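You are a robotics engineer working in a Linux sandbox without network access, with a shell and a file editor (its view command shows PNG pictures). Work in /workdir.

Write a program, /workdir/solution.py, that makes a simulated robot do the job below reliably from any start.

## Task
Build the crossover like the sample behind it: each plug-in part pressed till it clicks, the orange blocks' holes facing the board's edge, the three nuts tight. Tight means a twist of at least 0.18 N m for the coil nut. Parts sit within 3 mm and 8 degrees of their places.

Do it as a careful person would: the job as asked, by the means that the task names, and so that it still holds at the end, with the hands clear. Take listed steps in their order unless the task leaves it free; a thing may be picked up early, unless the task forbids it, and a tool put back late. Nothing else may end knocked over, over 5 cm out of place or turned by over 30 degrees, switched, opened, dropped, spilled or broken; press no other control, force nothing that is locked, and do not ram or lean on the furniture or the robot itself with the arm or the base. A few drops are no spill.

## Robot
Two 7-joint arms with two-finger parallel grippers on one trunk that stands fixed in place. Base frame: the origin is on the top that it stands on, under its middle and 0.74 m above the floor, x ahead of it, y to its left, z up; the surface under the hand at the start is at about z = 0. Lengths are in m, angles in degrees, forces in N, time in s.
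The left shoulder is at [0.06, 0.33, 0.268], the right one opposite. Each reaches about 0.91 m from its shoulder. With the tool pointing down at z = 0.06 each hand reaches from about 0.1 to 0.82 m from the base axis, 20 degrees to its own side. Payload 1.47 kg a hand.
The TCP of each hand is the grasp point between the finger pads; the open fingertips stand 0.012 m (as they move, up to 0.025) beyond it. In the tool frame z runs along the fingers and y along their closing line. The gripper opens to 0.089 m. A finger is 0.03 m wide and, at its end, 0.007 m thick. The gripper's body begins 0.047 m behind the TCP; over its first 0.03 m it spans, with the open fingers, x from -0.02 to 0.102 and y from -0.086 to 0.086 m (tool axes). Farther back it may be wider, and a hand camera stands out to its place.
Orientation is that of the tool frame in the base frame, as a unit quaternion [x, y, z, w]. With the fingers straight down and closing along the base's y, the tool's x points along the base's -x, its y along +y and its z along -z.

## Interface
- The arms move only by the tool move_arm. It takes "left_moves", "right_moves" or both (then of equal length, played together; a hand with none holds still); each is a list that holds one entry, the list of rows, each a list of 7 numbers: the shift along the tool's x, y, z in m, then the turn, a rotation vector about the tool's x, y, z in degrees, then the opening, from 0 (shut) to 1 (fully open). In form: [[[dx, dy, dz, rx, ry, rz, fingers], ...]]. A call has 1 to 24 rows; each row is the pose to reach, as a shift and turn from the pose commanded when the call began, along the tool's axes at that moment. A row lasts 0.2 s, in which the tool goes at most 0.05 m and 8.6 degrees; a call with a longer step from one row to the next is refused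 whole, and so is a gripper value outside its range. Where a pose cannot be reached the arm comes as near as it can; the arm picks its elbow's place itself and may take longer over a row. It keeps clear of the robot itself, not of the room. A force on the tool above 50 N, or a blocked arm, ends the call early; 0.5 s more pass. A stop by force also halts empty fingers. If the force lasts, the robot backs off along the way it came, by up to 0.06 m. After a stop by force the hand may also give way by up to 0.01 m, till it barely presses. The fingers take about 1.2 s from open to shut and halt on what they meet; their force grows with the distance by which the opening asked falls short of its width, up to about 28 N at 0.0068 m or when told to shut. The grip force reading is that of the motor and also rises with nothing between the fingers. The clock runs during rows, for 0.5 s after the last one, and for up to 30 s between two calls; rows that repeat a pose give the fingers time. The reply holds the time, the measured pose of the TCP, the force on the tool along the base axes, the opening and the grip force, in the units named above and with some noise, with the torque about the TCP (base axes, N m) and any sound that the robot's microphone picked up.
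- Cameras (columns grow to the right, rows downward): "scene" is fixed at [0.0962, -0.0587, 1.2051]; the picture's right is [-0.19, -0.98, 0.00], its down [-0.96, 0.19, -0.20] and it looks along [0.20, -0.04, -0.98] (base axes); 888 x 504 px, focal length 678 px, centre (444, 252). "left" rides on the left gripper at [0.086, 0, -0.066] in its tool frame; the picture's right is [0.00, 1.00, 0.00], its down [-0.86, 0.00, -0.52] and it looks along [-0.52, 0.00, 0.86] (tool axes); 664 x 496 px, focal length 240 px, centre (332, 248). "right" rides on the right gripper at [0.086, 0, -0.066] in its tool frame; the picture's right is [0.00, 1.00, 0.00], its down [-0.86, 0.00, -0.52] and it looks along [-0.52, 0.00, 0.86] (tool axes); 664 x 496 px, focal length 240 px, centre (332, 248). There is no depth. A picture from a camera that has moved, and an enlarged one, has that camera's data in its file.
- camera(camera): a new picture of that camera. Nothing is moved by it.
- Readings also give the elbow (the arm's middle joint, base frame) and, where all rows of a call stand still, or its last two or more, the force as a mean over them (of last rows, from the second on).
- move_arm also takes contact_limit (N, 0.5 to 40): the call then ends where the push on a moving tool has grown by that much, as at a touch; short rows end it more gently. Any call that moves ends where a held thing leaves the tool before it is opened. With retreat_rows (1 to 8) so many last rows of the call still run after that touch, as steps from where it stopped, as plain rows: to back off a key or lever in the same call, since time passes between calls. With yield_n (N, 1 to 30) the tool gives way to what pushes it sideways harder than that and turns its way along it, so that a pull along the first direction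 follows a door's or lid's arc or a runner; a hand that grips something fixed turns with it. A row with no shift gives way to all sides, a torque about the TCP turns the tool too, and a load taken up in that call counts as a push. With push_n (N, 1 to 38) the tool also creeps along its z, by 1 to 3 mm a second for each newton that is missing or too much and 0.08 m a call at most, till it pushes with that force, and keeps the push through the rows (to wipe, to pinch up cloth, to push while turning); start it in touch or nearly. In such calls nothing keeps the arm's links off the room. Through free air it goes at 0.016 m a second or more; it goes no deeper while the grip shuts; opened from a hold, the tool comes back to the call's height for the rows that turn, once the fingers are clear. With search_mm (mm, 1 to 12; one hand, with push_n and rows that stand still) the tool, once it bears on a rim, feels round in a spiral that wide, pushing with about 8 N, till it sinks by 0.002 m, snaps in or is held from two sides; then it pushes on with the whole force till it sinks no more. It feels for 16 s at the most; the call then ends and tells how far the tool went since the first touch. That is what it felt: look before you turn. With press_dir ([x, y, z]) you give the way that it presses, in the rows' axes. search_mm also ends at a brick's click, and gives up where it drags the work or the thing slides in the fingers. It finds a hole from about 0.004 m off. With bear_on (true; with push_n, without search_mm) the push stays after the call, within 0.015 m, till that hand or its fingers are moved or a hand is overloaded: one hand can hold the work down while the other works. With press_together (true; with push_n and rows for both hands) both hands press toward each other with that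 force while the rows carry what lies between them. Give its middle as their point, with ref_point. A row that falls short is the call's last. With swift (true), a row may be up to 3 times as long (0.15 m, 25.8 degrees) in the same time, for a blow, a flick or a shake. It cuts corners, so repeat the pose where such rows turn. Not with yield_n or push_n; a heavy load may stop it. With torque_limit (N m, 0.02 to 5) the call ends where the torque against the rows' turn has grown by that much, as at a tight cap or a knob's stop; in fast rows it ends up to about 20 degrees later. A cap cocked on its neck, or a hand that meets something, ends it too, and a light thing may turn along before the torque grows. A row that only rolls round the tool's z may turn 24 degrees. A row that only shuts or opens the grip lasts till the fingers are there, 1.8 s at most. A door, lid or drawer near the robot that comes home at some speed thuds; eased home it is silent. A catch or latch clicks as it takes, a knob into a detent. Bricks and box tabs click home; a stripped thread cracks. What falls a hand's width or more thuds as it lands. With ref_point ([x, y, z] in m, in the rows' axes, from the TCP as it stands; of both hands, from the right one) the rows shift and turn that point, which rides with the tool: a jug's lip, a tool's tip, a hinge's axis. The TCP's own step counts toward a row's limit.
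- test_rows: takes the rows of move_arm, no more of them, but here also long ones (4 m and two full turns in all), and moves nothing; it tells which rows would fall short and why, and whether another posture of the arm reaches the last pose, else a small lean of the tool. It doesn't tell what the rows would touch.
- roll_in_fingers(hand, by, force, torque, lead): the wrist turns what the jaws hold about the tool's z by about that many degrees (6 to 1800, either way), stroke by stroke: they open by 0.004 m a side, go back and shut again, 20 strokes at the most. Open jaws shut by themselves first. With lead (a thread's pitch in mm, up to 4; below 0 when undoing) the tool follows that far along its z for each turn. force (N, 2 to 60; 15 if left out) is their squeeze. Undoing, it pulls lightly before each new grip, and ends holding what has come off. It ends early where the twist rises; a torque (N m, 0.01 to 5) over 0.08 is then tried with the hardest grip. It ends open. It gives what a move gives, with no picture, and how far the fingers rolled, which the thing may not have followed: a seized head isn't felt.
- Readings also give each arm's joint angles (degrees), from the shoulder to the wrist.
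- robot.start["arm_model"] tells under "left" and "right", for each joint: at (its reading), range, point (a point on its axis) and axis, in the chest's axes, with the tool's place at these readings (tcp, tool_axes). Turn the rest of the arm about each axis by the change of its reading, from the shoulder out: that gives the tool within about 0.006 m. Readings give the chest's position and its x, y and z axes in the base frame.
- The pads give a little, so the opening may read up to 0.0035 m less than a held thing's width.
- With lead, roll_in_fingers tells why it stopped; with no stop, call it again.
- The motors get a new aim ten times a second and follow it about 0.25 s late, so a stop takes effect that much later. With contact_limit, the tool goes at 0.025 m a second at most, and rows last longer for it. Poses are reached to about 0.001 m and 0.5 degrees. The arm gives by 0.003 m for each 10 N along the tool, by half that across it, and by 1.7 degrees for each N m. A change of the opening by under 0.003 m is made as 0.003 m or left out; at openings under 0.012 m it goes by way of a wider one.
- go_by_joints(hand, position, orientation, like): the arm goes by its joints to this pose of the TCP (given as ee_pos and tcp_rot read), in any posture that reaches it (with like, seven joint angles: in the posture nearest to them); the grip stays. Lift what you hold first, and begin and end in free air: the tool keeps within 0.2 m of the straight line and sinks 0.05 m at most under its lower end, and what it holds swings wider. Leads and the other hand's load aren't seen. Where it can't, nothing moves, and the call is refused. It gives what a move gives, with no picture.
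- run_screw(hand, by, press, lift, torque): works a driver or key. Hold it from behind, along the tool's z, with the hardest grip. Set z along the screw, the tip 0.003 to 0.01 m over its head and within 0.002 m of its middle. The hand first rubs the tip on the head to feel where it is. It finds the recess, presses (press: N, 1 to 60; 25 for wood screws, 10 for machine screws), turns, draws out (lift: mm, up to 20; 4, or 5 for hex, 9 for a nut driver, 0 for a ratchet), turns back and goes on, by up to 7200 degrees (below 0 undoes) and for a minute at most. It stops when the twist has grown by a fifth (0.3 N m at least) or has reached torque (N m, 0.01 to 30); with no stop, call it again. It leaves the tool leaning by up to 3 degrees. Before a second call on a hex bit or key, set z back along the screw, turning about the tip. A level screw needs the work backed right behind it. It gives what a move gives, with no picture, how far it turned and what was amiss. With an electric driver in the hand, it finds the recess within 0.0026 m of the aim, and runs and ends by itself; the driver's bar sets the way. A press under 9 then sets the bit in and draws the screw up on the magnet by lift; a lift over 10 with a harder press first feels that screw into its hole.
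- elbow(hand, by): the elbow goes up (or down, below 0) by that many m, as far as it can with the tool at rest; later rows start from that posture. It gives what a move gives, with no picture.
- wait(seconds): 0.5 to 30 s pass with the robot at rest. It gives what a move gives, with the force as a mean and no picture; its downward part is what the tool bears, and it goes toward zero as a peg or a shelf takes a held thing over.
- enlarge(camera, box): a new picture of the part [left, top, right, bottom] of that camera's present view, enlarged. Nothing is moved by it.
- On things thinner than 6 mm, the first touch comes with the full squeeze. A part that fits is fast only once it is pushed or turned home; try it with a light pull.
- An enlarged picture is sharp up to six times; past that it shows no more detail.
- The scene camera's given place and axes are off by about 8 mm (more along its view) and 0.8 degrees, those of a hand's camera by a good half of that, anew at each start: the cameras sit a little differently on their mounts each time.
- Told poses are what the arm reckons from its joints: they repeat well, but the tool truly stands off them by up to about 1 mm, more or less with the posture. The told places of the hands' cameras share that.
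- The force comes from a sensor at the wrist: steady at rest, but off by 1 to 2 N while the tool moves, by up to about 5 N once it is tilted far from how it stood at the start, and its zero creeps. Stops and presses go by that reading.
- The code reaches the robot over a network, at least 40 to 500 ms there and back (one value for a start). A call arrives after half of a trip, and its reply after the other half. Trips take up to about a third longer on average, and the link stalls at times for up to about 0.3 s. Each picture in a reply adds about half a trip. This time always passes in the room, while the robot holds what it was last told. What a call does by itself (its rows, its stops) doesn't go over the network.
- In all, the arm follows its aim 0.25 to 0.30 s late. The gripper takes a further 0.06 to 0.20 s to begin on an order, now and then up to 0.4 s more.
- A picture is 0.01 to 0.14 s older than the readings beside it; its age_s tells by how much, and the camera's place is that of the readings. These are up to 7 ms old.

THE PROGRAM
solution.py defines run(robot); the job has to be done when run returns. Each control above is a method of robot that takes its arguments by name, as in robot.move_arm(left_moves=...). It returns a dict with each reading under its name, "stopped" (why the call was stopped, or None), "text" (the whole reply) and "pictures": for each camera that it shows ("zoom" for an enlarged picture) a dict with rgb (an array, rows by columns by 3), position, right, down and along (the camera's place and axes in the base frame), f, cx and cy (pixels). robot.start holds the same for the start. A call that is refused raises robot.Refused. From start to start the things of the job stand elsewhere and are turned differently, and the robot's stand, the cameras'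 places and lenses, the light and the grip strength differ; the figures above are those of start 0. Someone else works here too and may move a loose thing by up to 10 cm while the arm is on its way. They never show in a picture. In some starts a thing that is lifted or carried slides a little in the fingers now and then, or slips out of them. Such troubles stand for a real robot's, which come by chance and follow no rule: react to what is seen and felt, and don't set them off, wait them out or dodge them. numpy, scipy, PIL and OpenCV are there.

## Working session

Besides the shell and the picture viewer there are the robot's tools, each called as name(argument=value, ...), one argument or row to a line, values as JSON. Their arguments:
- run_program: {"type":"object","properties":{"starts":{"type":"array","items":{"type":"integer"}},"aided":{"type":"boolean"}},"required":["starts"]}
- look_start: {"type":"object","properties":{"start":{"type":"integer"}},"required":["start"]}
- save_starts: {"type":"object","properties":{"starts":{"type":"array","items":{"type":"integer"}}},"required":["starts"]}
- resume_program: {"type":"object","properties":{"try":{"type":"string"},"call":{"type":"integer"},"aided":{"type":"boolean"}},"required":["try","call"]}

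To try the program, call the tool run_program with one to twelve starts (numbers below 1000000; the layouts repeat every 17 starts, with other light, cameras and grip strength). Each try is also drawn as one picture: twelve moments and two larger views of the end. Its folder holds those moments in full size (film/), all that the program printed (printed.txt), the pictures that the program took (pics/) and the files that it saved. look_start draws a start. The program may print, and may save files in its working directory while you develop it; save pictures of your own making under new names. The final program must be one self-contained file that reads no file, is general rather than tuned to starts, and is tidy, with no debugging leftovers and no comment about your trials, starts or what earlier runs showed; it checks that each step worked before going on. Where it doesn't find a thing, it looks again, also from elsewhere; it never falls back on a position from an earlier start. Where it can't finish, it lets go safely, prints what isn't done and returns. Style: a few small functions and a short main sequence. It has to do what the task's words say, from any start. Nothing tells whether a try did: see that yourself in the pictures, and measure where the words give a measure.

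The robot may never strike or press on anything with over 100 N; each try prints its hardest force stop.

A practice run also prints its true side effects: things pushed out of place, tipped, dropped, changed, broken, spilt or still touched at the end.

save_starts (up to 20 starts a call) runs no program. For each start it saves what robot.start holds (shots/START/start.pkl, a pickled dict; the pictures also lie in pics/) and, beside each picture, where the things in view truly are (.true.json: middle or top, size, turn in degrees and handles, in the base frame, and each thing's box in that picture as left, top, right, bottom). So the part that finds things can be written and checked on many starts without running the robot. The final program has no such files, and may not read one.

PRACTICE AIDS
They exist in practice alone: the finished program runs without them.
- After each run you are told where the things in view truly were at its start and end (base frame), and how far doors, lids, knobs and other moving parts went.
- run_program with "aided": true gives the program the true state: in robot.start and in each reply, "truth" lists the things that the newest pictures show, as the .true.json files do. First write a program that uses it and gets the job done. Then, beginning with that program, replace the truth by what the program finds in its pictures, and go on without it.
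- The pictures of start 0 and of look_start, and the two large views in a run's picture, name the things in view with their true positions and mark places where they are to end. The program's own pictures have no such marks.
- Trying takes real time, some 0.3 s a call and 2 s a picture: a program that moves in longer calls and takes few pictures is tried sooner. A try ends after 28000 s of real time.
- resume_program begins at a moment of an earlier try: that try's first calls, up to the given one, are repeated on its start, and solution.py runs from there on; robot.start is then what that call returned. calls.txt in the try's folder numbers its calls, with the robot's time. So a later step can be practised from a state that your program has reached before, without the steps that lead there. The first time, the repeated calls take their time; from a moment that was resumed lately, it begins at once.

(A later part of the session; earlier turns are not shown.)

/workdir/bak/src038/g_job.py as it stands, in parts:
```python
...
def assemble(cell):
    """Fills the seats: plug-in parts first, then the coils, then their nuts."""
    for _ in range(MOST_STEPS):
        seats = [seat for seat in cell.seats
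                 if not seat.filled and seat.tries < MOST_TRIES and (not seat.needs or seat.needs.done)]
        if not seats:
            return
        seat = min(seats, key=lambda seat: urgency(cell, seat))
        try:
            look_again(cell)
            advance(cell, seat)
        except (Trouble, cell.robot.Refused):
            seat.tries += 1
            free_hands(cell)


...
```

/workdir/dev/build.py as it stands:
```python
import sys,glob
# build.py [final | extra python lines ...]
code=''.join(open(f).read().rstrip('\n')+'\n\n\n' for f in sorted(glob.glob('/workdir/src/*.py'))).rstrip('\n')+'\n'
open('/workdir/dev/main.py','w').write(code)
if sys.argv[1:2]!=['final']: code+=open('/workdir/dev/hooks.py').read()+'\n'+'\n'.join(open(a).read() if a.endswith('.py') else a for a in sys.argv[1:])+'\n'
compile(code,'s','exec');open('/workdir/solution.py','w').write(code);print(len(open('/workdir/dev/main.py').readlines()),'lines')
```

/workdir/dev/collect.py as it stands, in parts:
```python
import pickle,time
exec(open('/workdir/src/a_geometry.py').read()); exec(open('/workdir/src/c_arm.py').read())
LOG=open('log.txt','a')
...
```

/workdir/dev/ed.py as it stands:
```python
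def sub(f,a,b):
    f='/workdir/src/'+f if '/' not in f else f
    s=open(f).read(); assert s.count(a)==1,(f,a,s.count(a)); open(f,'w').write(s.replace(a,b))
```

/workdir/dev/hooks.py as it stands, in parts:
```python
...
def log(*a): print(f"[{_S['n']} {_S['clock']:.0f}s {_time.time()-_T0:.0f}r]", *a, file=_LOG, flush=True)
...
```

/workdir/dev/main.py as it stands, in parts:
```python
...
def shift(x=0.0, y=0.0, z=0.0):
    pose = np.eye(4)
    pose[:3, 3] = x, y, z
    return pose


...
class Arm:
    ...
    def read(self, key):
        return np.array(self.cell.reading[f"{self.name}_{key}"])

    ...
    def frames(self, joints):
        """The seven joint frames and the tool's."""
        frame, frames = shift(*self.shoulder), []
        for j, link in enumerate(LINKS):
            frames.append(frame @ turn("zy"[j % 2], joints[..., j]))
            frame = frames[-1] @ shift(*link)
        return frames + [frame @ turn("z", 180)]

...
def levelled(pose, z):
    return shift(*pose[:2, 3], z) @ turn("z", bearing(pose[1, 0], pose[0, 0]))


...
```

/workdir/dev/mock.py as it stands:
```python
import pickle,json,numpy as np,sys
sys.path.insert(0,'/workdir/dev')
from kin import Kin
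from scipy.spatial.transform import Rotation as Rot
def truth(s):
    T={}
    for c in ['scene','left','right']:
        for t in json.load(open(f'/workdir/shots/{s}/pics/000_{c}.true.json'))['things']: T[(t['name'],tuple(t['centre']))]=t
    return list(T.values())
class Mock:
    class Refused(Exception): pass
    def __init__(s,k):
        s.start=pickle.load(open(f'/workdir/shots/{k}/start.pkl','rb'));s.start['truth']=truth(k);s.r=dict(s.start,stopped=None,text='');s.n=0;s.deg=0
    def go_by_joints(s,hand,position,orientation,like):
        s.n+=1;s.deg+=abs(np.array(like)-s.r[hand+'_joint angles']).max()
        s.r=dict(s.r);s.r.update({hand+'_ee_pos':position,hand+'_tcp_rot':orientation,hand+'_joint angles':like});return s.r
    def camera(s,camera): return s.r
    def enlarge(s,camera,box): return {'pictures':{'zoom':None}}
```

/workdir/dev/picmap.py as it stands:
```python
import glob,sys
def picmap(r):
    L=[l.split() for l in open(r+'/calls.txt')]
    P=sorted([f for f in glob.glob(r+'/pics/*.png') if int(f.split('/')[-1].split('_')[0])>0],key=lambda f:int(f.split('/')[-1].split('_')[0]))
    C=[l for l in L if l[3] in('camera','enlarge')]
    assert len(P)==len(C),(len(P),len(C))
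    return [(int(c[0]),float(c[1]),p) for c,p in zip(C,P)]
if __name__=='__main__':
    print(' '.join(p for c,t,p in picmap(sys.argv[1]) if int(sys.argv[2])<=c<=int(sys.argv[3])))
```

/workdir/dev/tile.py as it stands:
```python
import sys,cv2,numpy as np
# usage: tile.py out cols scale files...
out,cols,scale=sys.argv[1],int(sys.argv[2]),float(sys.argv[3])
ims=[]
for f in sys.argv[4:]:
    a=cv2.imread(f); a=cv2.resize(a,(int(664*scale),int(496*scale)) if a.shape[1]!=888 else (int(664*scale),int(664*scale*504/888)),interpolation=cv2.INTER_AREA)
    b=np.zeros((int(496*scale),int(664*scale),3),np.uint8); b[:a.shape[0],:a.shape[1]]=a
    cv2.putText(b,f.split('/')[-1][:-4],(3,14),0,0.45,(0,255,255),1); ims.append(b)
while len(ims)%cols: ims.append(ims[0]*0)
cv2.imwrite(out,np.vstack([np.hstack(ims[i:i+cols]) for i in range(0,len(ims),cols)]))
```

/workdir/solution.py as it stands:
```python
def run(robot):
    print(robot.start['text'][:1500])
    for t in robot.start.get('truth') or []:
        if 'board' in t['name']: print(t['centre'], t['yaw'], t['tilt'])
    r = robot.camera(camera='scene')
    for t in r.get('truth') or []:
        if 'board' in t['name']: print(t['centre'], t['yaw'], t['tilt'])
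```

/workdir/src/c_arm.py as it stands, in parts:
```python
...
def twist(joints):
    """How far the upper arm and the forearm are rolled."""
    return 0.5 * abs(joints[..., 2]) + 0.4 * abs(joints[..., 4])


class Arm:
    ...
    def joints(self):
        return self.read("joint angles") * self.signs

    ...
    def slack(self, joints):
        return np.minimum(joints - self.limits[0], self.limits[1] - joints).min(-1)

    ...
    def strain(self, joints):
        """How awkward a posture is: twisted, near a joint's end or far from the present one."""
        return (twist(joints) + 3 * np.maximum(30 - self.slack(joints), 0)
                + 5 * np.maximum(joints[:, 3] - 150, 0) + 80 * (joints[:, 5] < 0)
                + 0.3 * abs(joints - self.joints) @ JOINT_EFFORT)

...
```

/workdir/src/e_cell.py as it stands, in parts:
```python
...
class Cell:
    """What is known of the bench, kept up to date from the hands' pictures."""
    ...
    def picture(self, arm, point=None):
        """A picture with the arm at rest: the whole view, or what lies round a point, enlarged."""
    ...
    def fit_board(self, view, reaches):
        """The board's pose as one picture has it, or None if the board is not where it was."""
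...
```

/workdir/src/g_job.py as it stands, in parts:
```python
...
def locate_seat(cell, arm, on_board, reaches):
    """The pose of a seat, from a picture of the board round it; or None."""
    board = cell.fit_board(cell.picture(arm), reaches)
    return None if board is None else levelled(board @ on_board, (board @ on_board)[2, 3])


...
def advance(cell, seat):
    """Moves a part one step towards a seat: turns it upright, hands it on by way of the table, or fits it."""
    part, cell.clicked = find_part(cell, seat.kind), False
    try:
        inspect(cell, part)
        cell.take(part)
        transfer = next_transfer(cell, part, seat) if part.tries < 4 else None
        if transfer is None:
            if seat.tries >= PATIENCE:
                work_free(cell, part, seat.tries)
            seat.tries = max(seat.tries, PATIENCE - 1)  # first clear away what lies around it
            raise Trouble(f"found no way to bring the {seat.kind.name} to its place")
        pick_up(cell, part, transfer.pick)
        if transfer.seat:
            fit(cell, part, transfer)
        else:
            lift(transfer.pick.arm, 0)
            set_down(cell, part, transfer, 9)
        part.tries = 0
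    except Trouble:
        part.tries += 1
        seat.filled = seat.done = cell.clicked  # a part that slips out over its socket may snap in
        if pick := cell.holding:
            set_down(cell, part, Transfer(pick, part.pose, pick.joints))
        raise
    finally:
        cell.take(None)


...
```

resume_program(
  try="053_start536",
  call=371,
  aided=true,
)

```text
start 536: the program ran to its end; ended at 619 s after 1 calls; force stops 0; side effects: xo terminal is still touched; picture: runs/055_start536/film.png
truly, at the start (base frame, m): crossover board middle [0.3, -0.1, 0.026], turned -90.0 degrees; large coil middle [0.136, -0.107, 0.016], turned 165.0 degrees; medium coil middle [0.397, 0.337, 0.014], turned -66.0 degrees; small coil middle [0.159, 0.214, 0.011], turned 161.0 degrees; coil nut middle [0.339, 0.139, 0.009], turned -18.0 degrees; coil nut middle [0.291, 0.102, 0.009], turned 73.0 degrees; coil nut middle [0.46, 0.088, 0.009], turned 10.0 degrees; round capacitor middle [0.428, -0.507, 0.013], turned 157.0 degrees; round capacitor middle [0.448, -0.078, 0.013], turned -24.0 degrees; film capacitor middle [0.411, -0.316, 0.009], turned 123.0 degrees; film capacitor middle [0.359, -0.531, 0.007], turned -57.0 degrees; power resistor middle [0.411, -0.424, 0.006], turned -58.0 degrees; power resistor middle [0.188, 0.101, 0.006], turned -156.0 degrees; terminal block middle [0.256, -0.323, 0.011], turned -110.0 degrees; terminal block middle [0.358, -0.341, 0.011], turned -102.0 degrees; terminal block middle [0.274, -0.47, 0.008], turned -69.0 degrees
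truly, at the end (base frame, m): crossover board middle [0.3, -0.1, 0.026], turned -90.0 degrees; large coil middle [0.136, -0.107, 0.016], turned 165.0 degrees; medium coil middle [0.397, 0.337, 0.014], turned -66.0 degrees; small coil middle [0.159, 0.214, 0.011], turned 161.0 degrees; coil nut middle [0.339, 0.139, 0.009], turned -18.0 degrees; coil nut middle [0.291, 0.102, 0.009], turned 73.0 degrees; coil nut middle [0.46, 0.088, 0.009], turned 10.0 degrees; round capacitor middle [0.428, -0.507, 0.013], turned 157.0 degrees; round capacitor middle [0.288, 0.022, 0.031], turned -105.0 degrees; film capacitor middle [0.288, -0.088, 0.025], turned -90.0 degrees; film capacitor middle [0.359, -0.531, 0.007], turned -57.0 degrees; power resistor middle [0.411, -0.424, 0.006], turned -58.0 degrees; power resistor middle [0.31, -0.212, 0.019], turned -90.0 degrees; terminal block middle [0.23, 0.021, 0.026], turned -90.0 degrees; terminal block middle [0.358, -0.341, 0.011], turned -102.0 degrees; terminal block middle [0.274, -0.47, 0.008], turned -69.0 degrees
clock: 618.8
left_ee_pos: [0.2305, 0.0211, 0.0496]
left_tcp_rot: [0.708, 0.706, -0.001, -0.002]
left_contact_force: [-0.1, 0.2, 0.9]
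left_torque: [0.06, -0.03, 0.01]
left_grip_width: 0.016
left_gripper_force: 28.1
left_joint angles: [-8.6, -2.7, 70.5, 152.7, 5.7, 28.6, 146.6]
left_elbow: [0.071, 0.282, 0.562]
right_ee_pos: [0.3741, -0.3299, 0.5563]
right_tcp_rot: [1.0, 0.002, -0.001, 0.002]
right_contact_force: [0.1, 0.4, -0.1]
right_torque: [-0.06, 0.02, 0.01]
right_grip_width: 0.0547
right_gripper_force: 0.0
right_joint angles: [-1.0, -14.0, 0.9, 74.0, 0.0, 120.1, -0.4]
right_elbow: [0.0399, -0.329, 0.5651]
left joints allow a turn about the tool's z of: [320.0, -70.0]
chest position: [-0.0001, 0.0001, 0.2681]
chest axes: [[1.0, 0.0, 0.0], [0.0, 1.0, 0.0], [0.0, 0.0, 1.0]]
stopped in row 4 (left hand): the force on the tool changed by as much as was asked; the commanded pose now lies on the row's line, as far along as the tool got
[0.3, -0.1, 0.026] -90.0 0
[0.3, -0.1, 0.026] -90.0 0
```

```bash
cd /workdir; python dev/build.py final >/dev/null; cat > dev/t46.py <<'E'
import sys;sys.path.insert(0,'/workdir/dev')
from state import *
import re
m=Mock(0);c=Cell(m);a=c.arms[0]
def sig(q):
    F=a.frames(np.array(q,float));p=F[7][:3,3]
    J=np.array([np.r_[np.cross(F[j][:3,2-j%2],p-F[j][:3,3]),300*F[j][:3,2-j%2]] for j in range(7)]).T
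    return np.linalg.svd(J)[1][-1]
print(a.signs,'536',sig(np.array([-8.6,-2.7,70.5,152.7,5.7,28.6,146.6])*a.signs),sig(np.array([-16.5,-3.6,78.9,153.9,6.0,29.1,146.4])*a.signs))
R=[]
for f in sorted(glob.glob('/workdir/runs/0[345][0-9]_start*/log.txt')):
    L=open(f).read().split('\n')
    for i,l in enumerate(L):
        mm=re.search(r'plan \S+ (\w+) (\w+) .* q \[(.*?)\] \[(.*?)\]',l)
        if mm:
            q1=np.array(mm[3].split(),float);q2=np.array(mm[4].split(),float)
            blk=[]
            for k in L[i+1:]:
                if '== fill' in k: break
                blk.append(k)
            R.append((f,mm[2],q1,q2,sig(q1),sig(q2),blk))
print(len(R))
for kind in ('FIT','FLIP','SHIFT'):
    s=np.array([(r[4],r[5]) for r in R if r[1]==kind]);print(kind,len(s),np.percentile(s,[0,.5,1,2,5,10,25,50],axis=0).T.round())
for r in sorted([r for r in R if r[1]=='FIT'],key=lambda r:r[5])[:25]:
    S=[re.search(r'first touch: (\[.*?\])',k) for k in r[6] if 'SEARCH' in k]
    print(r[0][14:27],r[3],round(r[5]),'%.2f'%np.hypot(np.sin(np.radians(r[3][1])),np.cos(np.radians(r[3][2]))),[s[1] for s in S if s],[k.split('TROUBLE')[1] for k in r[6] if 'TROUBLE' in k],[k.split('entered')[1] for k in r[6] if 'entered' in k])
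import pickle;pickle.dump(R,open('/tmp/R.pkl','wb'))
E
python dev/t46.py
```

```text
[-1.  1. -1.  1. -1.  1. -1.] 536 28.749701663902936 19.0400748363727
1782
FIT 897 [[  9.  26.  29.  34.  50.  58.  96. 119.]
 [  7.  30.  41.  41.  67.  90. 112. 125.]]
FLIP 488 [[ 39.  42.  45.  53.  66.  80. 103. 121.]
 [ 26.  38.  41.  47.  61.  76. 100. 129.]]
SHIFT 397 [[ 13.  20.  23.  39.  49.  71.  92. 114.]
 [ 17.  31.  43.  50.  63.  80. 104. 121.]]
036_start118/ [  8.   1. -87. 135.   1.  45.  45.] 7 0.06 [] [] [' [0.  0.9 5.3]']
033_start84/l [ -0.   1. -79. 135.   1.  45.  45.] 23 0.19 [] [] [' [-0.4  0.   5.4]']
033_start83/l [ 18.   2. -78. 139.   2.  41. 126.] 23 0.21 [] [] [' [ 0.4 -0.4  0.5]']
036_start108/ [-26.  -1.  77. 139.   2.  41. 129.] 25 0.23 ['[-0.0006, -0.0012, -0.0039]'] [] [' [0.3 0.  1.4]']
052_start516/ [-24.  -1.  75. 139.   2.  41.  39.] 29 0.26 ['[0.0002, -0.0012, 0.0004]'] [] [' [-0.1  0.   1.8]']
045_start335/ [ -12.   -1.   74.  139.    2.   41. -123.] 31 0.28 [] [] [' [-0.   0.2  1.2]']
033_start97/l [  -8.   -1.   71.  139.    2.   41. -123.] 37 0.33 [] [] [' [-0.2  0.   1.4]']
033_start81/l [-66.  59.  -8.  47. -16.  84. -63.] 41 1.31 ['[-0.009, 0.0001, -0.0006]', '[0.0079, -0.0001, -0.0006]'] [' the level link does not go into its place'] []
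036_start115/ [-66.  59.  -8.  47. -16.  84. -63.] 41 1.31 ['[0.0033, 0.0006, -0.0055]'] [' the level link does not click'] [' [-0.   0.1  0.9]']
033_start81/l [-67.  59.  -8.  47. -16.  84. -63.] 41 1.31 ['[0.0036, 0.0087, 0.0001]', '[0.0062, -0.0012, -0.0003]'] [' the level link does not go into its place'] []
033_start81/l [-67.  59.  -8.  47. -16.  84. -63.] 41 1.31 ['[-0.001, 0.0012, -0.0055]'] [' the level link does not click'] [' [ 0.4 -0.5  0.4]']
045_start336/ [-67.  59.  -7.  47. -16.  84. -63.] 41 1.31 ['[0.0008, -0.0002, -0.0043]'] [] [' [-0.3  0.1  1.9]']
045_start336/ [-67.  59.  -8.  47. -16.  85. -63.] 41 1.31 ['[0.0014, 0.0003, -0.006]'] [' the level link does not click'] [' [-0.1 -0.8  0.2]']
033_start81/l [-66.  59.  -8.  47. -16.  85. -63.] 41 1.31 ['[0.0007, -0.0001, -0.0003]', '[0.0015, -0.0054, -0.0001]'] [' the level link does not go into its place'] []
033_start81/l [-67.  60.  -7.  47. -16.  85. -63.] 41 1.32 ['[-0.0007, 0.0003, -0.0003]', '[0.0049, -0.0029, 0.0002]'] [' the level link does not go into its place'] []
045_start336/ [-67.  60.  -6.  47. -17.  85. -63.] 41 1.32 ['[0.0002, 0.0014, -0.006]'] [' the level link does not click'] [' [ 0.1 -0.4  0.4]']
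036_start115/ [-70.  59.   1.  47. -23.  86. -60.] 41 1.32 [] [' the level link does not click'] [' [ 0.2 -0.6  0.6]']
036_start115/ [-70.  59.   0.  47. -23.  86. -60.] 41 1.32 [] [' the level link slipped out'] []
033_start81/l [-71.  59.   2.  47. -24.  86. -60.] 41 1.32 ['[-0.0014, 0.0001, -0.0003]', '[-0.0001, -0.0059, -0.0003]'] [' the level link does not go into its place'] []
033_start81/l [-66.  59.  -9.  48. -15.  84. -63.] 42 1.31 ['[-0.0034, 0.0002, -0.0005]', '[0.0076, -0.0013, -0.0004]'] [' the level link does not go into its place'] []
052_start523/ [-67.  59.  -7.  48. -17.  84. -63.] 42 1.31 [] [' the level link does not click'] [' [ 0.3 -0.4  0.2]']
052_start522/ [ -5.  -1.  67. 139.   2.  41.  57.] 44 0.39 [] [] [' [-0.   0.2  0.7]']
052_start523/ [-67.  58.  -7.  49. -17.  84. -63.] 44 1.31 ['[-0.0014, 0.0009, -0.006]'] [' the level link does not click'] [' [ 0.  -0.1 -0.3]']
052_start523/ [-67.  58.  -6.  49. -17.  84. -63.] 44 1.31 [] [] [' [ 0.3 -0.6  1.5]']
036_start109/ [ 21.  -1. -68. 136.  -2.  45. -15.] 44 0.38 [] [] [' [-0.3 -0.3  4.3]']
```

```bash
cd /workdir/runs; python - <<'E'
L=[l.split() for l in open('053_start526/calls.txt')]
t0=0;out=[]
for l in L:
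    t=float(l[1]); 
    if 660<int(l[0])<900: out.append(f"{l[0]}:{l[3][:4]}{t-t0:.1f}")
    t0=t
print(' '.join(out))
E
```

```text
661:go_b1.7 662:wait1.0 663:enla0.1 664:move3.3 665:move1.6 666:move1.2 667:go_b1.7 668:move3.2 669:move1.4 670:move1.3 671:go_b1.9 672:wait1.1 673:came0.1 674:wait1.7 675:enla0.1 676:go_b3.3 677:move1.4 678:go_b2.2 679:go_b1.6 680:go_b1.1 681:go_b1.2 682:wait1.0 683:enla0.1 684:move3.3 685:move1.6 686:move1.2 687:go_b1.3 688:go_b1.3 689:go_b0.9 690:go_b0.9 691:go_b2.0 692:move3.3 693:move1.4 694:move1.2 695:go_b1.6 696:wait1.1 697:came0.0 698:wait1.8 699:enla0.1 700:move1.7 701:go_b1.7 702:wait1.1 703:enla0.0 704:move3.3 705:move1.6 706:wait1.1 707:enla0.0 708:move1.3 709:go_b1.7 710:wait1.1 711:came0.0 712:wait1.2 713:enla0.1 714:move2.8 715:wait1.0 716:came0.1 717:move1.0 718:move2.1 719:move2.5 720:move1.4 721:move1.1 722:go_b1.9 723:wait1.0 724:came0.1 725:wait1.6 726:enla0.1 727:move3.3 728:go_b1.1 729:wait1.0 730:enla0.1 731:move3.3 732:move1.6 733:wait1.1 734:enla0.0 735:move1.3 736:go_b1.1 737:go_b0.9 738:go_b1.2 739:wait1.0 740:came0.1 741:wait1.2 742:enla0.0 743:move1.4 744:wait1.0 745:came0.1 746:move0.9 747:move2.9 748:move1.2 749:move1.0 750:go_b2.6 751:wait1.0 752:came0.1 753:wait1.6 754:enla0.1 755:move3.0 756:go_b1.0 757:wait1.1 758:enla0.0 759:move3.3 760:move2.1 761:wait1.1 762:enla0.0 763:move1.3 764:go_b2.8 765:wait1.1 766:came0.0 767:wait1.2 768:enla0.0 769:move2.5 770:wait1.0 771:came0.1 772:move1.0 773:move2.5 774:move1.2 775:move1.0 776:go_b2.5 777:go_b1.7 778:go_b1.6 779:go_b1.6 780:wait1.1 781:came0.0 782:wait1.5 783:enla0.1 784:move2.2 785:go_b1.0 786:wait1.1 787:enla0.0 788:move3.3 789:move2.1 790:wait1.1 791:enla0.1 792:move1.2 793:go_b2.6 794:wait1.0 795:came0.1 796:wait1.2 797:enla0.0 798:move3.7 799:move1.4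 800:move1.0 801:go_b2.0 802:wait1.1 803:came0.0 804:go_b2.4 805:wait1.1 806:came0.0 807:go_b2.6 808:wait1.1 809:came0.0 810:go_b2.7 811:wait1.1 812:came0.0 813:go_b4.2 814:wait1.0 815:came0.1 816:go_b3.9 817:wait1.0 818:came0.1 819:go_b3.3 820:wait1.1 821:came0.0 822:go_b2.3 823:wait1.1 824:came0.0 825:go_b3.4 826:wait1.1 827:came0.0 828:go_b3.1 829:go_b2.5 830:wait1.1 831:came0.0 832:go_b3.3 833:go_b1.7 834:wait1.0 835:came0.1 836:go_b4.6 837:go_b3.3 838:wait1.1 839:came0.0 840:go_b3.0 841:go_b3.3 842:wait1.0 843:came0.1 844:go_b3.4 845:go_b1.3 846:go_b3.0 847:wait1.0 848:came0.1 849:go_b3.4 850:go_b2.4 851:wait1.0 852:came0.1 853:go_b3.4 854:wait1.0 855:came0.1 856:go_b2.2 857:wait1.0 858:came0.1 859:go_b2.8 860:wait1.1 861:came0.0 862:go_b2.1 863:wait1.0 864:came0.1 865:move2.0 866:go_b2.6 867:move3.2 868:move1.8 869:move1.2 870:go_b2.7 871:move3.5 872:move1.4 873:move1.4 874:go_b1.7 875:wait1.0 876:came0.1 877:go_b2.2 878:wait1.1 879:came0.1 880:go_b2.2 881:wait1.0 882:came0.1 883:go_b2.5 884:wait1.1 885:came0.1 886:move2.1 887:go_b3.2 888:move3.1 889:move1.7 890:move1.4 891:move1.1 892:go_b2.6 893:wait1.1 894:came0.0 895:wait1.4 896:enla0.0 897:move2.1 898:go_b3.1 899:wait1.1
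```

View /workdir/runs/053_start526/film.png

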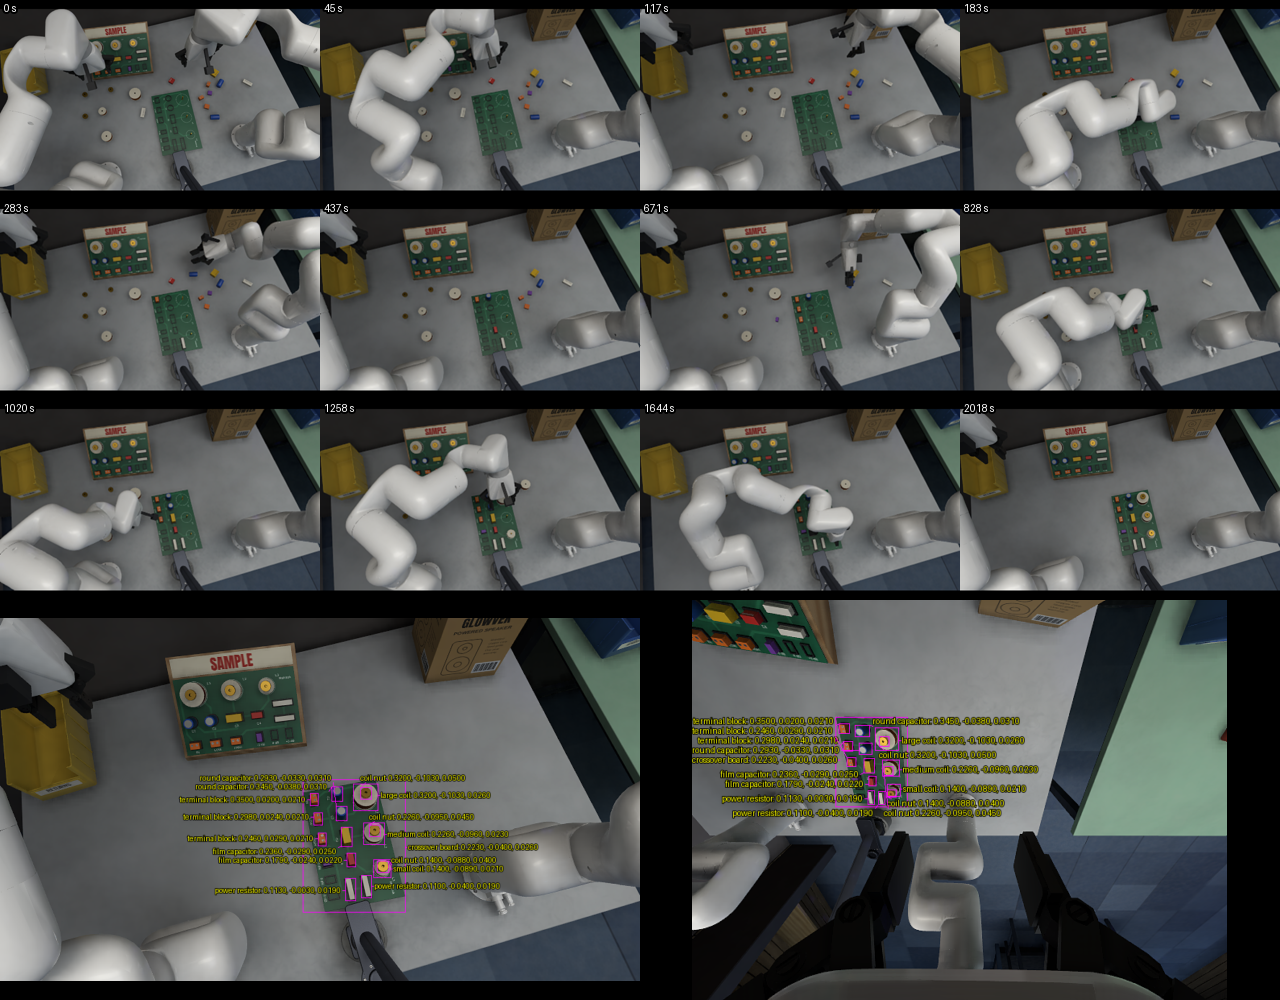

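```bash
cd /workdir/runs; F=$(python ../dev/picmap.py 053_start526 779 806); G=$(python ../dev/picmap.py 053_start526 860 897); python ../dev/tile.py ../view/a.png 4 0.55 $F $G; cd ..; grep -n "def levelled" -A8 src/*.py; cat src/f_plan.py
```

```text
src/d_vision.py:328:def levelled(pose, z):
src/d_vision.py-329-    return shift(*pose[:2, 3], z) @ turn("z", bearing(pose[1, 0], pose[0, 0]))
src/d_vision.py-330-
src/d_vision.py-331-
src/d_vision.py-332-def calibrate(arm, sightings):
src/d_vision.py-333-    """Corrects the camera's mount so that its (view, board pose) sightings agree; gives that pose, or None."""
src/d_vision.py-334-    points = np.array([(x, y, 0) for x in (-110, 0, 110) for y in (-70, 70)])
src/d_vision.py-335-    seen = [view.pixels(carry(pose, points)) for view, pose in sightings]
src/d_vision.py-336-    start = levelled(sightings[-1][1], BOARD_TOP)
# ---------------------------------------------------------------- planning how to move a part

HOVER, DRAG, PULL = 65, 65, 45
BENCH_MIDDLE = np.array([350, 0])
FLIP_TILT = 60  # a part taken with this tilt stands a quarter turn higher once the hand leans 30 degrees back


@dataclass(eq=False)
class Pick:
    """A way to take hold of a part."""
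    arm: Arm
    kind: Kind
    hold: np.ndarray  # the tool's pose in the part's frame
    width: float
    opening: float
    joints: np.ndarray  # hovering above it
    strain: float
    flip: bool


@dataclass(eq=False)
class Transfer:
    """A pick and where it takes the part: to a seat, or to another place on the table."""
    pick: Pick
    target: np.ndarray  # the part's pose at the end
    joints: np.ndarray  # hovering above that
    seat: Seat = None


def grip_height(kind):
    """How far above a part's foot the fingertips must stay when it is seated."""
    return 4.5 if kind in COILS or kind is NUT else RIM_HEIGHT + 2.5


def grasp(kind, pose, yaw, tilt, height, style):
    """The tool's pose for a grasp with the fingers' lowest corner at a height, and the width between them."""
    tool, lean = pointing(yaw, tilt), turn("z", yaw)[:3, 0]
    width = 2 * kind.extent(tool[:3, 1] @ pose[:3, :3])
    cos, sin = np.cos(np.radians(tilt)), np.sin(np.radians(tilt))
    near = 0 if kind.round_from_above(pose) else kind.extent(lean @ pose[:3, :3])  # where its full width begins
    beyond = {"middle": 12 * sin,
              "flip": min(12 * sin, kind.extent(-lean @ pose[:3, :3]) - FINGER_HALF_WIDTH * cos),
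              "near edge": min(12 * sin, 4 - near + FINGER_HALF_WIDTH * cos)}[style]
    tips = [*pose[:2, 3], height + FINGER_HALF_WIDTH * abs(sin)] - beyond * lean
    return shift(*tips) @ tool @ shift(z=-fingertips(width)), width


def picks(cell, kind, pose, tilts, height, style="middle", wanted=lambda arm, hold, width: True):
    """The free grasps of a part, easiest first for each tilt."""
    spacing = 30 if kind.round_from_above(pose) else 90
    yaws = bearing(*pose[[1, 0], np.argmin(abs(pose[2, :3]))]) + np.arange(0, 360, spacing)
    if style == "flip":
        flips = kind.flips_needed(pose)
        yaws = [yaw for yaw in yaws if kind.flips_needed(turn("y", -90) @ turn("z", -yaw) @ pose) < flips]
    for tilt in tilts:
        found = []
        for arm, yaw in product(cell.arms, yaws):
            tool, width = grasp(kind, pose, yaw, tilt, height, style)
            hold = inv(pose) @ tool
            if cell.gap(carry_balls(tool, hand_balls(width))) < 0 or not wanted(arm, hold, width):
                continue
            for spare in (16, 8):
                if free := arm.posture_for(tool, width + spare, 1.5, HOVER):
                    strain = free[0] + 50 * (arm is not cell.active) + 5 * (16 - spare)
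                    found.append(Pick(arm, kind, hold, width, width + spare, free[1], strain, style == "flip"))
                    break
        yield from sorted(found, key=lambda pick: pick.strain)


def open_spots(cell, start, goal):
    """Free places on the table, those on the way from start to goal first."""
    spots = np.array([(x, y, 0.0) for x in range(140, 520, 20) for y in range(-600, 600, 20)])
    bare = cv2.distanceTransform(np.uint8(cell.floor), cv2.DIST_L2, 5) * PLAN_STEP * COARSE
    room = np.minimum(cell.distance(spots), cell.mapped(bare, spots) + 10)
    cost = norm(spots - goal, axis=1) + 0.6 * norm(spots - start, axis=1) - 4 * np.minimum(room, 90)
    cost += sum(4 * np.maximum(300 - norm(spots[:, :2] - arm.shoulder[:2], axis=1), 0) for arm in cell.arms)
    cost[room < 48] = np.inf
    while np.isfinite(cost.min()):
        spot = spots[cost.argmin()]
        cost[norm(spots - spot, axis=1) < 90] = np.inf
        yield spot


def stagings(cell, pick, pose, goal):
    """Transfers that set a held part down on the table."""
    tool = pose @ pick.hold
    yaw = bearing(-tool[0, 1], tool[1, 1])
    turned = turn("y", -90 * pick.flip) @ turn("z", -yaw) @ shift(*-pose[:3, 3]) @ pose
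    for spot in islice(open_spots(cell, pose[:3, 3], goal[:3, 3]), 10):
        found = []
        for spin in turn("z", yaw + np.arange(0, 360, 45)):
            target = pick.kind.resting(*spot[:2], spin @ turned)
            if pick.kind.same_way(target, pose) and apart(target, pose) < 50:
                continue
            if free := pick.arm.posture_for(shift(z=2) @ target @ pick.hold, pick.opening, 2.5, HOVER):
                found.append((free[0], Transfer(pick, target, free[1])))
        yield from (transfer for _, transfer in sorted(found, key=lambda entry: entry[0])[:4])


def drags(cell, part):
    """(arm, joints aloft, tool, pull) for ways to set the shut fingers' edge on a part and draw it into the open."""
    foot, height = part.pose[:3, 3] * [1, 1, 0], part.pose[2, 3] + part.kind.extent(part.pose[2, :3])
    room = cell.distance(foot + COMPASS_TURNS[:, None, :3, 0] * np.linspace(DRAG / 2, DRAG + 15, 4)[:, None])
    inward = (BENCH_MIDDLE - foot[:2]) / norm(BENCH_MIDDLE - foot[:2])
    merit = np.minimum(room, 45).sum(1) + 60 * COMPASS @ inward + cell.random.normal(0, 5, len(COMPASS))
    ways = [COMPASS_TURNS[i] for i in np.argsort(-merit) if room[i].min() > 18][:6]
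    freest = max(carry(part.pose, part.kind.corners) * [1, 1, 0], key=cell.distance) - foot
    for most_twist, share, way in product((EASY_TWIST, np.inf), (-0.4, 0, 0.3, 0.55, 0.7), ways):
        pull, arms = DRAG * way[:3, 0], sorted(cell.arms, key=lambda arm: norm(arm.shoulder - foot))
        for lean, aside, arm, yaw in product((46, 30), (0, 20, -20), arms, (90, -90)):
            edge = shift(*foot + share * freest) @ shift(z=height) @ way @ turn("z", aside) @ turn("y", lean)
            tool = edge @ shift(x=-FINGER_THICKNESS) @ pointing(yaw, 0) @ shift(z=-fingertips(0))
            path = np.array([shift(*gone * pull - [0, 0, 2]) @ tool for gone in np.linspace(0, 1, 7)])
            near = cell.gap(carry_balls(path, hand_balls(0))).min() > 2.5 and arm.posture_for(tool, 0, 2.5)
            far = near and arm.posture_for(path[-1], 0, 2.5, HOVER)
            if far and twist(far[1]) < most_twist and abs(far[1] - near[1])[3:].max() < 50:
                yield arm, far[1], tool, pull


def pulls(cell, part):
    """(arm, joints aloft, tool, opening, pull) for ways to come in level on a part that lies against something."""
    spot, yaws = part.pose[:3, 3] * [1, 1, 0], np.arange(0, 360, 5)
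    outward = yaws[cell.distance(spot + PULL * turn("z", yaws)[:, :3, 0]).argmax()]
    for aside, tilt, spare in product((0, 15, -15, 35, -35), (-20, -35, 45), (16, 8)):
        pull = PULL * turn("z", outward + aside)[:3, 0]
        tool, width = grasp(part.kind, part.pose, outward + aside + 180 * (tilt < 0), tilt, 1.5, "middle")
        if cell.gap(carry_balls(tool, np.array(BODY_BALLS))) > 2:
            postures = {arm: arm.posture_for(shift(*pull) @ tool, width + spare, 1.5, HOVER) for arm in cell.arms}
            for arm in sorted(filter(postures.get, postures), key=lambda arm: postures[arm][0]):
                yield arm, postures[arm][1], tool, width + spare, pull


def rescues(cell, kind, outline):
    """(stand-in part, transfer) for ways to lift a fallen part, of which only the outline is known, off the board."""
    (x, y), _, angle = cv2.minAreaRect(np.float32(outline))
    for heights in ((2, BOARD_TOP + 2, BOARD_TOP + RIM_HEIGHT + 1), (24, 34, 44)):
        for spin, height in product((0, 25, -25, 45), heights):
            pose = shift(x, y, height + 6) @ turn("z", angle + spin)
            box = Kind(kind.name, kind.colour, (*np.ptp(outline @ pose[:2, :2], axis=0), 12), HALF_TURN)
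            for pick in picks(cell, box, pose, (0, 25, -25), height):
                yield from ((Part(box, pose, np.inf), transfer) for transfer in stagings(cell, pick, pose, pose))


class Planner:
    """Searches for chains of transfers that bring a kind of part to a seat, with the arm twisted so far at most."""

    def __init__(self, cell, seat, most_twist):
        self.cell, self.seat, self.kind, self.most_twist = cell, seat, seat.kind, most_twist
        self.goal, self.known = cell.board @ seat.pose, {}

    def easy(self, moves):
        return (move for move in moves if twist(move.joints) < self.most_twist)

    def at_seat(self, arm, hold, width):
        """(strain, joints, the part's pose) for the easiest way to have a part, so held, in the seat; or None."""
        ways = []
        for target in self.goal @ self.kind.alike:
            tool = target @ hold
            key = (arm, *np.rint(12 * tool[:3, :3]).ravel())
                self.known[key] = tool[2, 2] < 0 and arm.posture_for(tool, width + 7, 1, HOVER, any_wrist=True)
            if self.known[key] and twist(self.known[key][1]) < self.most_twist:
                ways.append((*self.known[key], target))
        return min(ways, key=lambda way: way[0], default=None)

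    def fittings(self, pose):
        """Transfers that take an upright part to the seat, easiest first; a nut needs the hand straight above it."""
        for tilts in [(0,)] + [(25, -25)] * (self.kind is not NUT):
            grasps = self.easy(picks(self.cell, self.kind, pose, tilts, grip_height(self.kind), wanted=self.at_seat))
            ways = [(pick, *self.at_seat(pick.arm, pick.hold, pick.width)) for pick in grasps]
            for pick, _, joints, target in sorted(ways, key=lambda way: way[0].strain + way[1]):
                yield Transfer(pick, target, joints, self.seat)

    def transfers(self, pose, stops):
        """The first transfers of chains with so many stops on the table, one for each pick."""
        if stops == 0:
            yield from self.fittings(pose)
            return
        flips = self.kind.flips_needed(pose)
        styles = [([FLIP_TILT], 1.5, "flip", None)] * (flips > 0)
        if stops > flips:
            styles += [((0, 20, -20, 40, -30, 60), 2, "middle", 4), ((45, 60), 1.5, "near edge", 2)]
        for *style, most in styles:
            for pick in islice(self.easy(picks(self.cell, self.kind, pose, *style)), most):
                places = islice(self.easy(stagings(self.cell, pick, pose, self.goal)), 16 if stops == 1 else 8)
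                yield from islice((each for each in places if next(self.transfers(each.target, stops - 1), None)), 1)


def next_transfer(cell, part, seat):
    """The best next move for a part, or a less good one for each time that it went wrong; or None."""
    flips = part.kind.flips_needed(part.pose)
    planners = [Planner(cell, seat, most_twist) for most_twist in (EASY_TWIST, np.inf)]
    searches = (planner.transfers(part.pose, flips + extra) for planner in planners for extra in (0, 1))
    options = list(islice(chain.from_iterable(searches), 1 + part.tries))
    return options[part.tries % len(options)] if options else None
```

View /workdir/view/a.png

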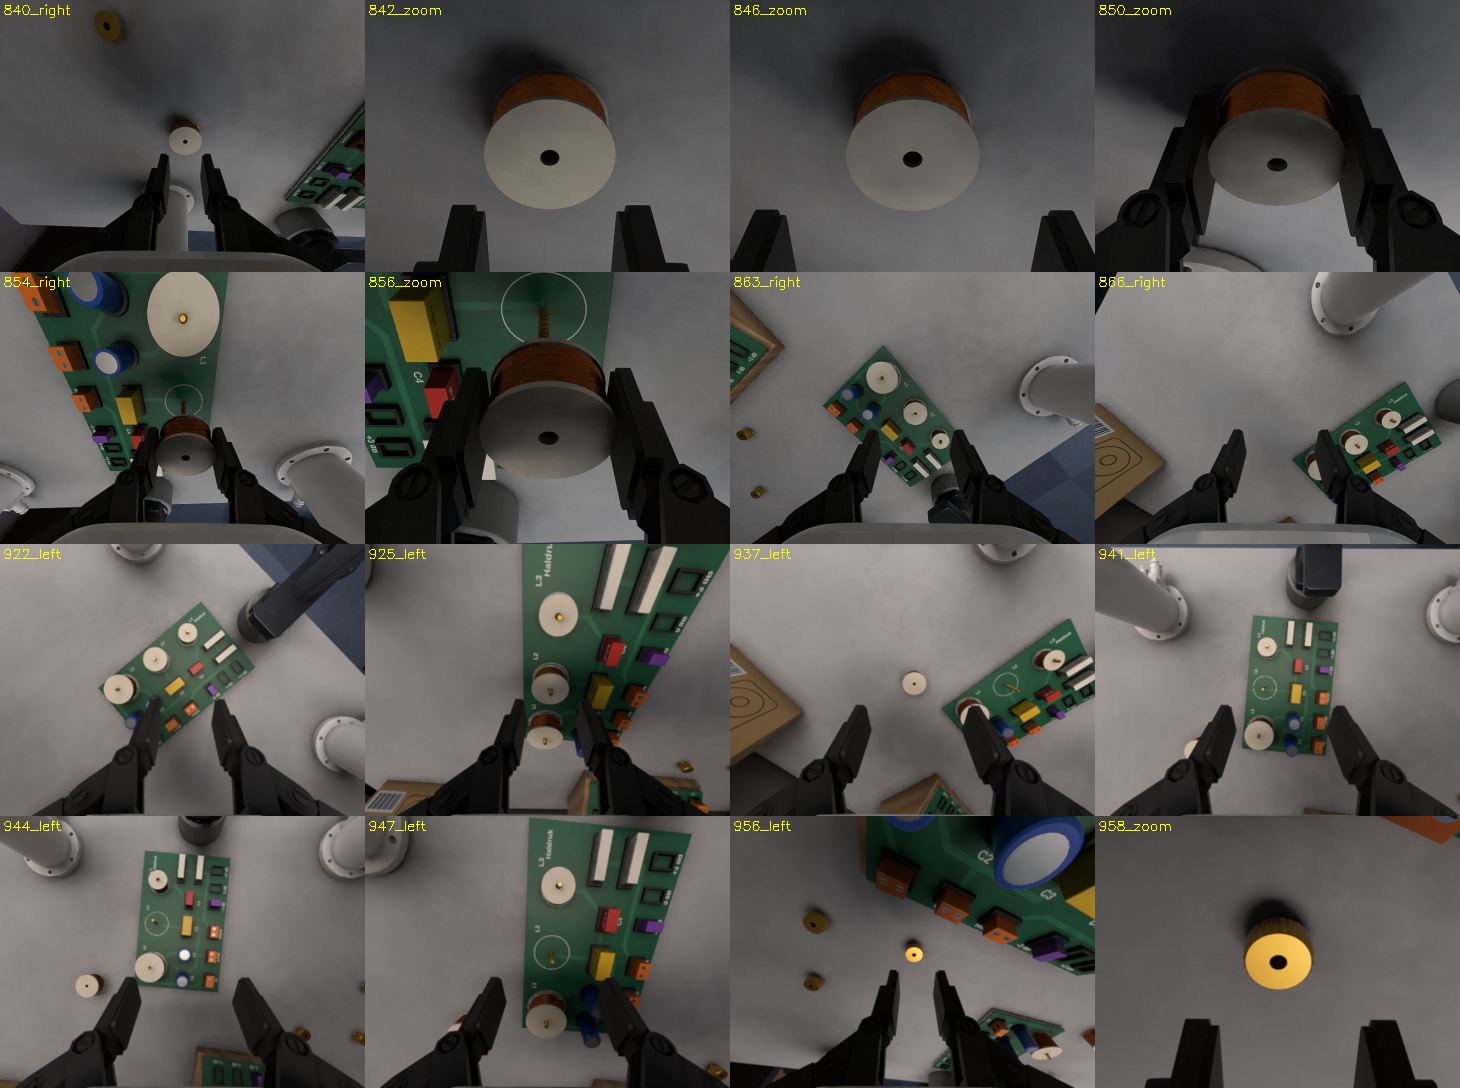

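```bash
cd /workdir/dev; python - <<'E'
from ed import sub
sub('g_job.py','''    board = cell.fit_board(cell.picture(arm), reaches)
    return None if board is None else levelled(board @ on_board, (board @ on_board)[2, 3])
''','''    if (board := cell.fit_board(cell.picture(arm), reaches)) is None:
        return None
    level = cell.board @ on_board
    return shift(*(board @ on_board - level)[:3, 3]) @ level
''')
sub('g_job.py','''    except Trouble:
        part.tries += 1
''','''    except (Trouble, cell.robot.Refused):
        part.tries += 1
''')
sub('c_arm.py','''        """How awkward a posture is: twisted, near a joint's end or far from the present one."""
        return (twist(joints) + 3 * np.maximum(30 - self.slack(joints), 0)
''','''        """How awkward a posture is: twisted, near a joint's end or a singularity, or far from the present one."""
        off_singular = np.hypot(joints[:, 1], 90 - abs(joints[:, 2]))
        return (twist(joints) + 3 * np.maximum(30 - self.slack(joints), 0) + 5 * np.maximum(35 - off_singular, 0)
''')
E
cd ../runs; python - <<'E'
L=[l.split() for l in open('053_start527/calls.txt')]
t0=0;out=[]
for l in L:
    t=float(l[1]); 
    if t-t0>9: out.append(f"{l[0]}:{l[3][:4]}{t-t0:.0f}@{t:.0f}")
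    t0=t
print(' '.join(out))
E
```

```text
1236:roll15@2197 1298:roll15@2416 1345:roll9@2540 1361:roll15@2632
```

View /workdir/runs/053_start527/film.png

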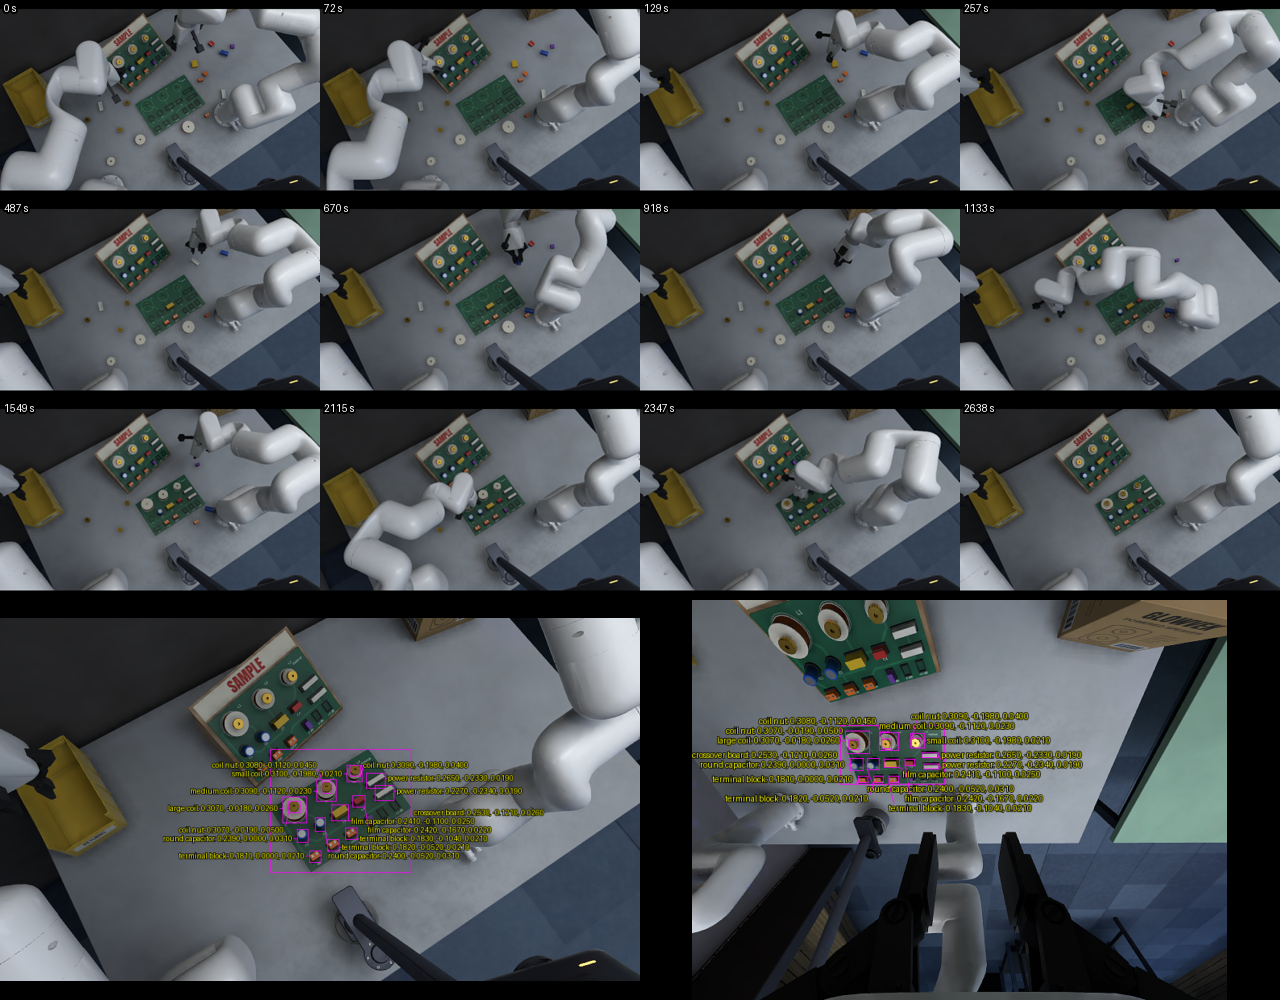

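```bash
cd /workdir; python dev/build.py final; cat dev/plantest.py; (timeout 560 python dev/plantest.py 0 2 4 6 8 10 12 14 16 > /tmp/p0.txt 2>&1 &) ; timeout 560 python dev/plantest.py 1 3 5 7 9 11 13 15 > /tmp/p1.txt 2>&1; sleep 15; cat /tmp/p0.txt /tmp/p1.txt | cut -c1-220
```

```text
1662 lines
import sys,time;sys.path.insert(0,'/workdir/dev')
from mock import *
exec(open('/workdir/dev/main.py').read());np.set_printoptions(precision=0,suppress=True,linewidth=200)
def world(k):
    m=Mock(k);c=Cell(m)
    for a in c.arms:
        t=a.frames(PARKED)[7];m.go_by_joints(a.name,t[:3,3]/1e3,Rot.from_matrix(t[:3,:3]).as_quat(),PARKED*a.signs)
    c.reading=m.r;c.active=c.arms[1]
    for t in truth(k):
        p=np.array(t['centre'])*1e3;s=np.array(t['size'])*1e3
        if 'board' in t['name']: c.board=shift(*p[:2],BOARD_TOP)@turn('z',t['yaw']);continue
        kind=min(KINDS,key=lambda K:norm(np.sort(K.size)-np.sort(s)))
        if 'sample' in t['name']: continue
        c.parts.append(Part(kind,kind.resting(*p[:2],turn('z',t['yaw'])@turn('x',t['tilt']))))
    x=max(c.board[0,3]+190,430);near=[p.pose[0,3]+30 for p in c.parts if abs(p.pose[1,3]-c.board[1,3])<180];x=max([x]+near)
    c.sample=shift(x+25,c.board[1,3])@turn('z',-90);c.seats=make_seats(LINK_SLOTS[0])
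    c.seen[:]=True;c.floor[:]=(c.grid[...,0]<560)|(abs(c.grid[...,1]-c.board[1,3])<600);c.floor&=(c.grid[...,0]>-100)&(c.grid[...,0]<760)
    c.update_map();return m,c
def settle(m,c,a,q):
    t=a.frames(q)[7];c.reading=m.go_by_joints(a.name,t[:3,3]/1e3,Rot.from_matrix(t[:3,:3]).as_quat(),q*a.signs)
if __name__=='__main__':
  for k in map(int,sys.argv[1:] or range(17)):
    m,c=world(k);out=[];T=0;n=0;fl=0;tmax=0
    for seat in sorted(c.seats,key=lambda s:2 if s.kind is NUT else s.kind in COILS):
        ps=[p for p in c.parts if p.kind is seat.kind]
        if not ps: ps=[Part(seat.kind,seat.kind.resting(*next(open_spots(c,np.zeros(3),np.array([400,-300,0])))[:2],np.eye(4)))];c.parts+=ps
        p=ps[0];c.taken=p;c.update_obstacles();p0=p.pose[:2,3].copy()
        try:
            for i in range(8):
                t=time.time();tr=next_transfer(c,p,seat);tmax=max(tmax,time.time()-t);T+=time.time()-t;n+=1;fl+=tr is not None and int(twist(tr.pick.joints)>60)+int(twist(tr.joints)>60)
                if tr is None:
                    t=time.time();d=next(drags(c,p),None);out.append(('DRAG',seat.kind.name[:9],p.pose[:2,3].copy(),'%.1fs'%(time.time()-t),d and (d[0].name,d[3])))
                    if d is None: raise Trouble()
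                    p.pose=shift(*0.45*d[3])@p.pose;continue
                p.pose=tr.target;c.active=tr.pick.arm
                if tr.seat: break
            else: out.append(('LOOP',seat.kind.name,p0))
        except Trouble as e: out.append((seat.kind.name[:10],p0,i,'seat',(c.board@seat.pose)[:2,3]))
        c.parts.remove(p);c.taken=None;seat.filled=True;c.update_obstacles()
    print(k,'n',n,'flipped',fl,'t %.0f max %.1f'%(T,tmax),*out,flush=True)
0 n 30 flipped 0 t 12 max 0.7 ('DRAG', 'terminal ', array([ 107., -243.]), '2.8s', ('left', array([-56.,  32.,   0.]))) ('DRAG', 'terminal ', array([  82., -228.]), '0.0s', ('right', array([46., 46.,  0.])))
2 n 28 flipped 0 t 10 max 0.7
4 n 30 flipped 0 t 12 max 1.4
6 n 30 flipped 0 t 12 max 1.4
8 n 30 flipped 0 t 11 max 0.8
10 n 28 flipped 0 t 11 max 1.3
12 n 34 flipped 0 t 17 max 1.5 ('DRAG', 'red film ', array([  62., -248.]), '0.3s', ('right', array([46., 46.,  0.]))) ('DRAG', 'red film ', array([  83., -227.]), '0.0s', ('right', array([46., 46.,  0.])))
14 n 28 flipped 0 t 15 max 1.2 ('DRAG', 'power res', array([  77., -259.]), '0.5s', ('right', array([17., 63.,  0.]))) ('DRAG', 'power res', array([  85., -231.]), '0.0s', ('right', array([17., 63.,  0.])))
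1 n 26 flipped 0 t 9 max 1.4
3 n 26 flipped 0 t 11 max 1.7
5 n 25 flipped 0 t 10 max 1.1
7 n 29 flipped 0 t 11 max 1.2
9 n 27 flipped 0 t 9 max 1.3
11 n 28 flipped 1 t 16 max 3.3
13 n 27 flipped 0 t 13 max 1.3
15 n 31 flipped 0 t 22 max 3.2 ('DRAG', 'small coi', array([ 87., 226.]), '0.0s', ('left', array([ 46., -46.,   0.])))
```

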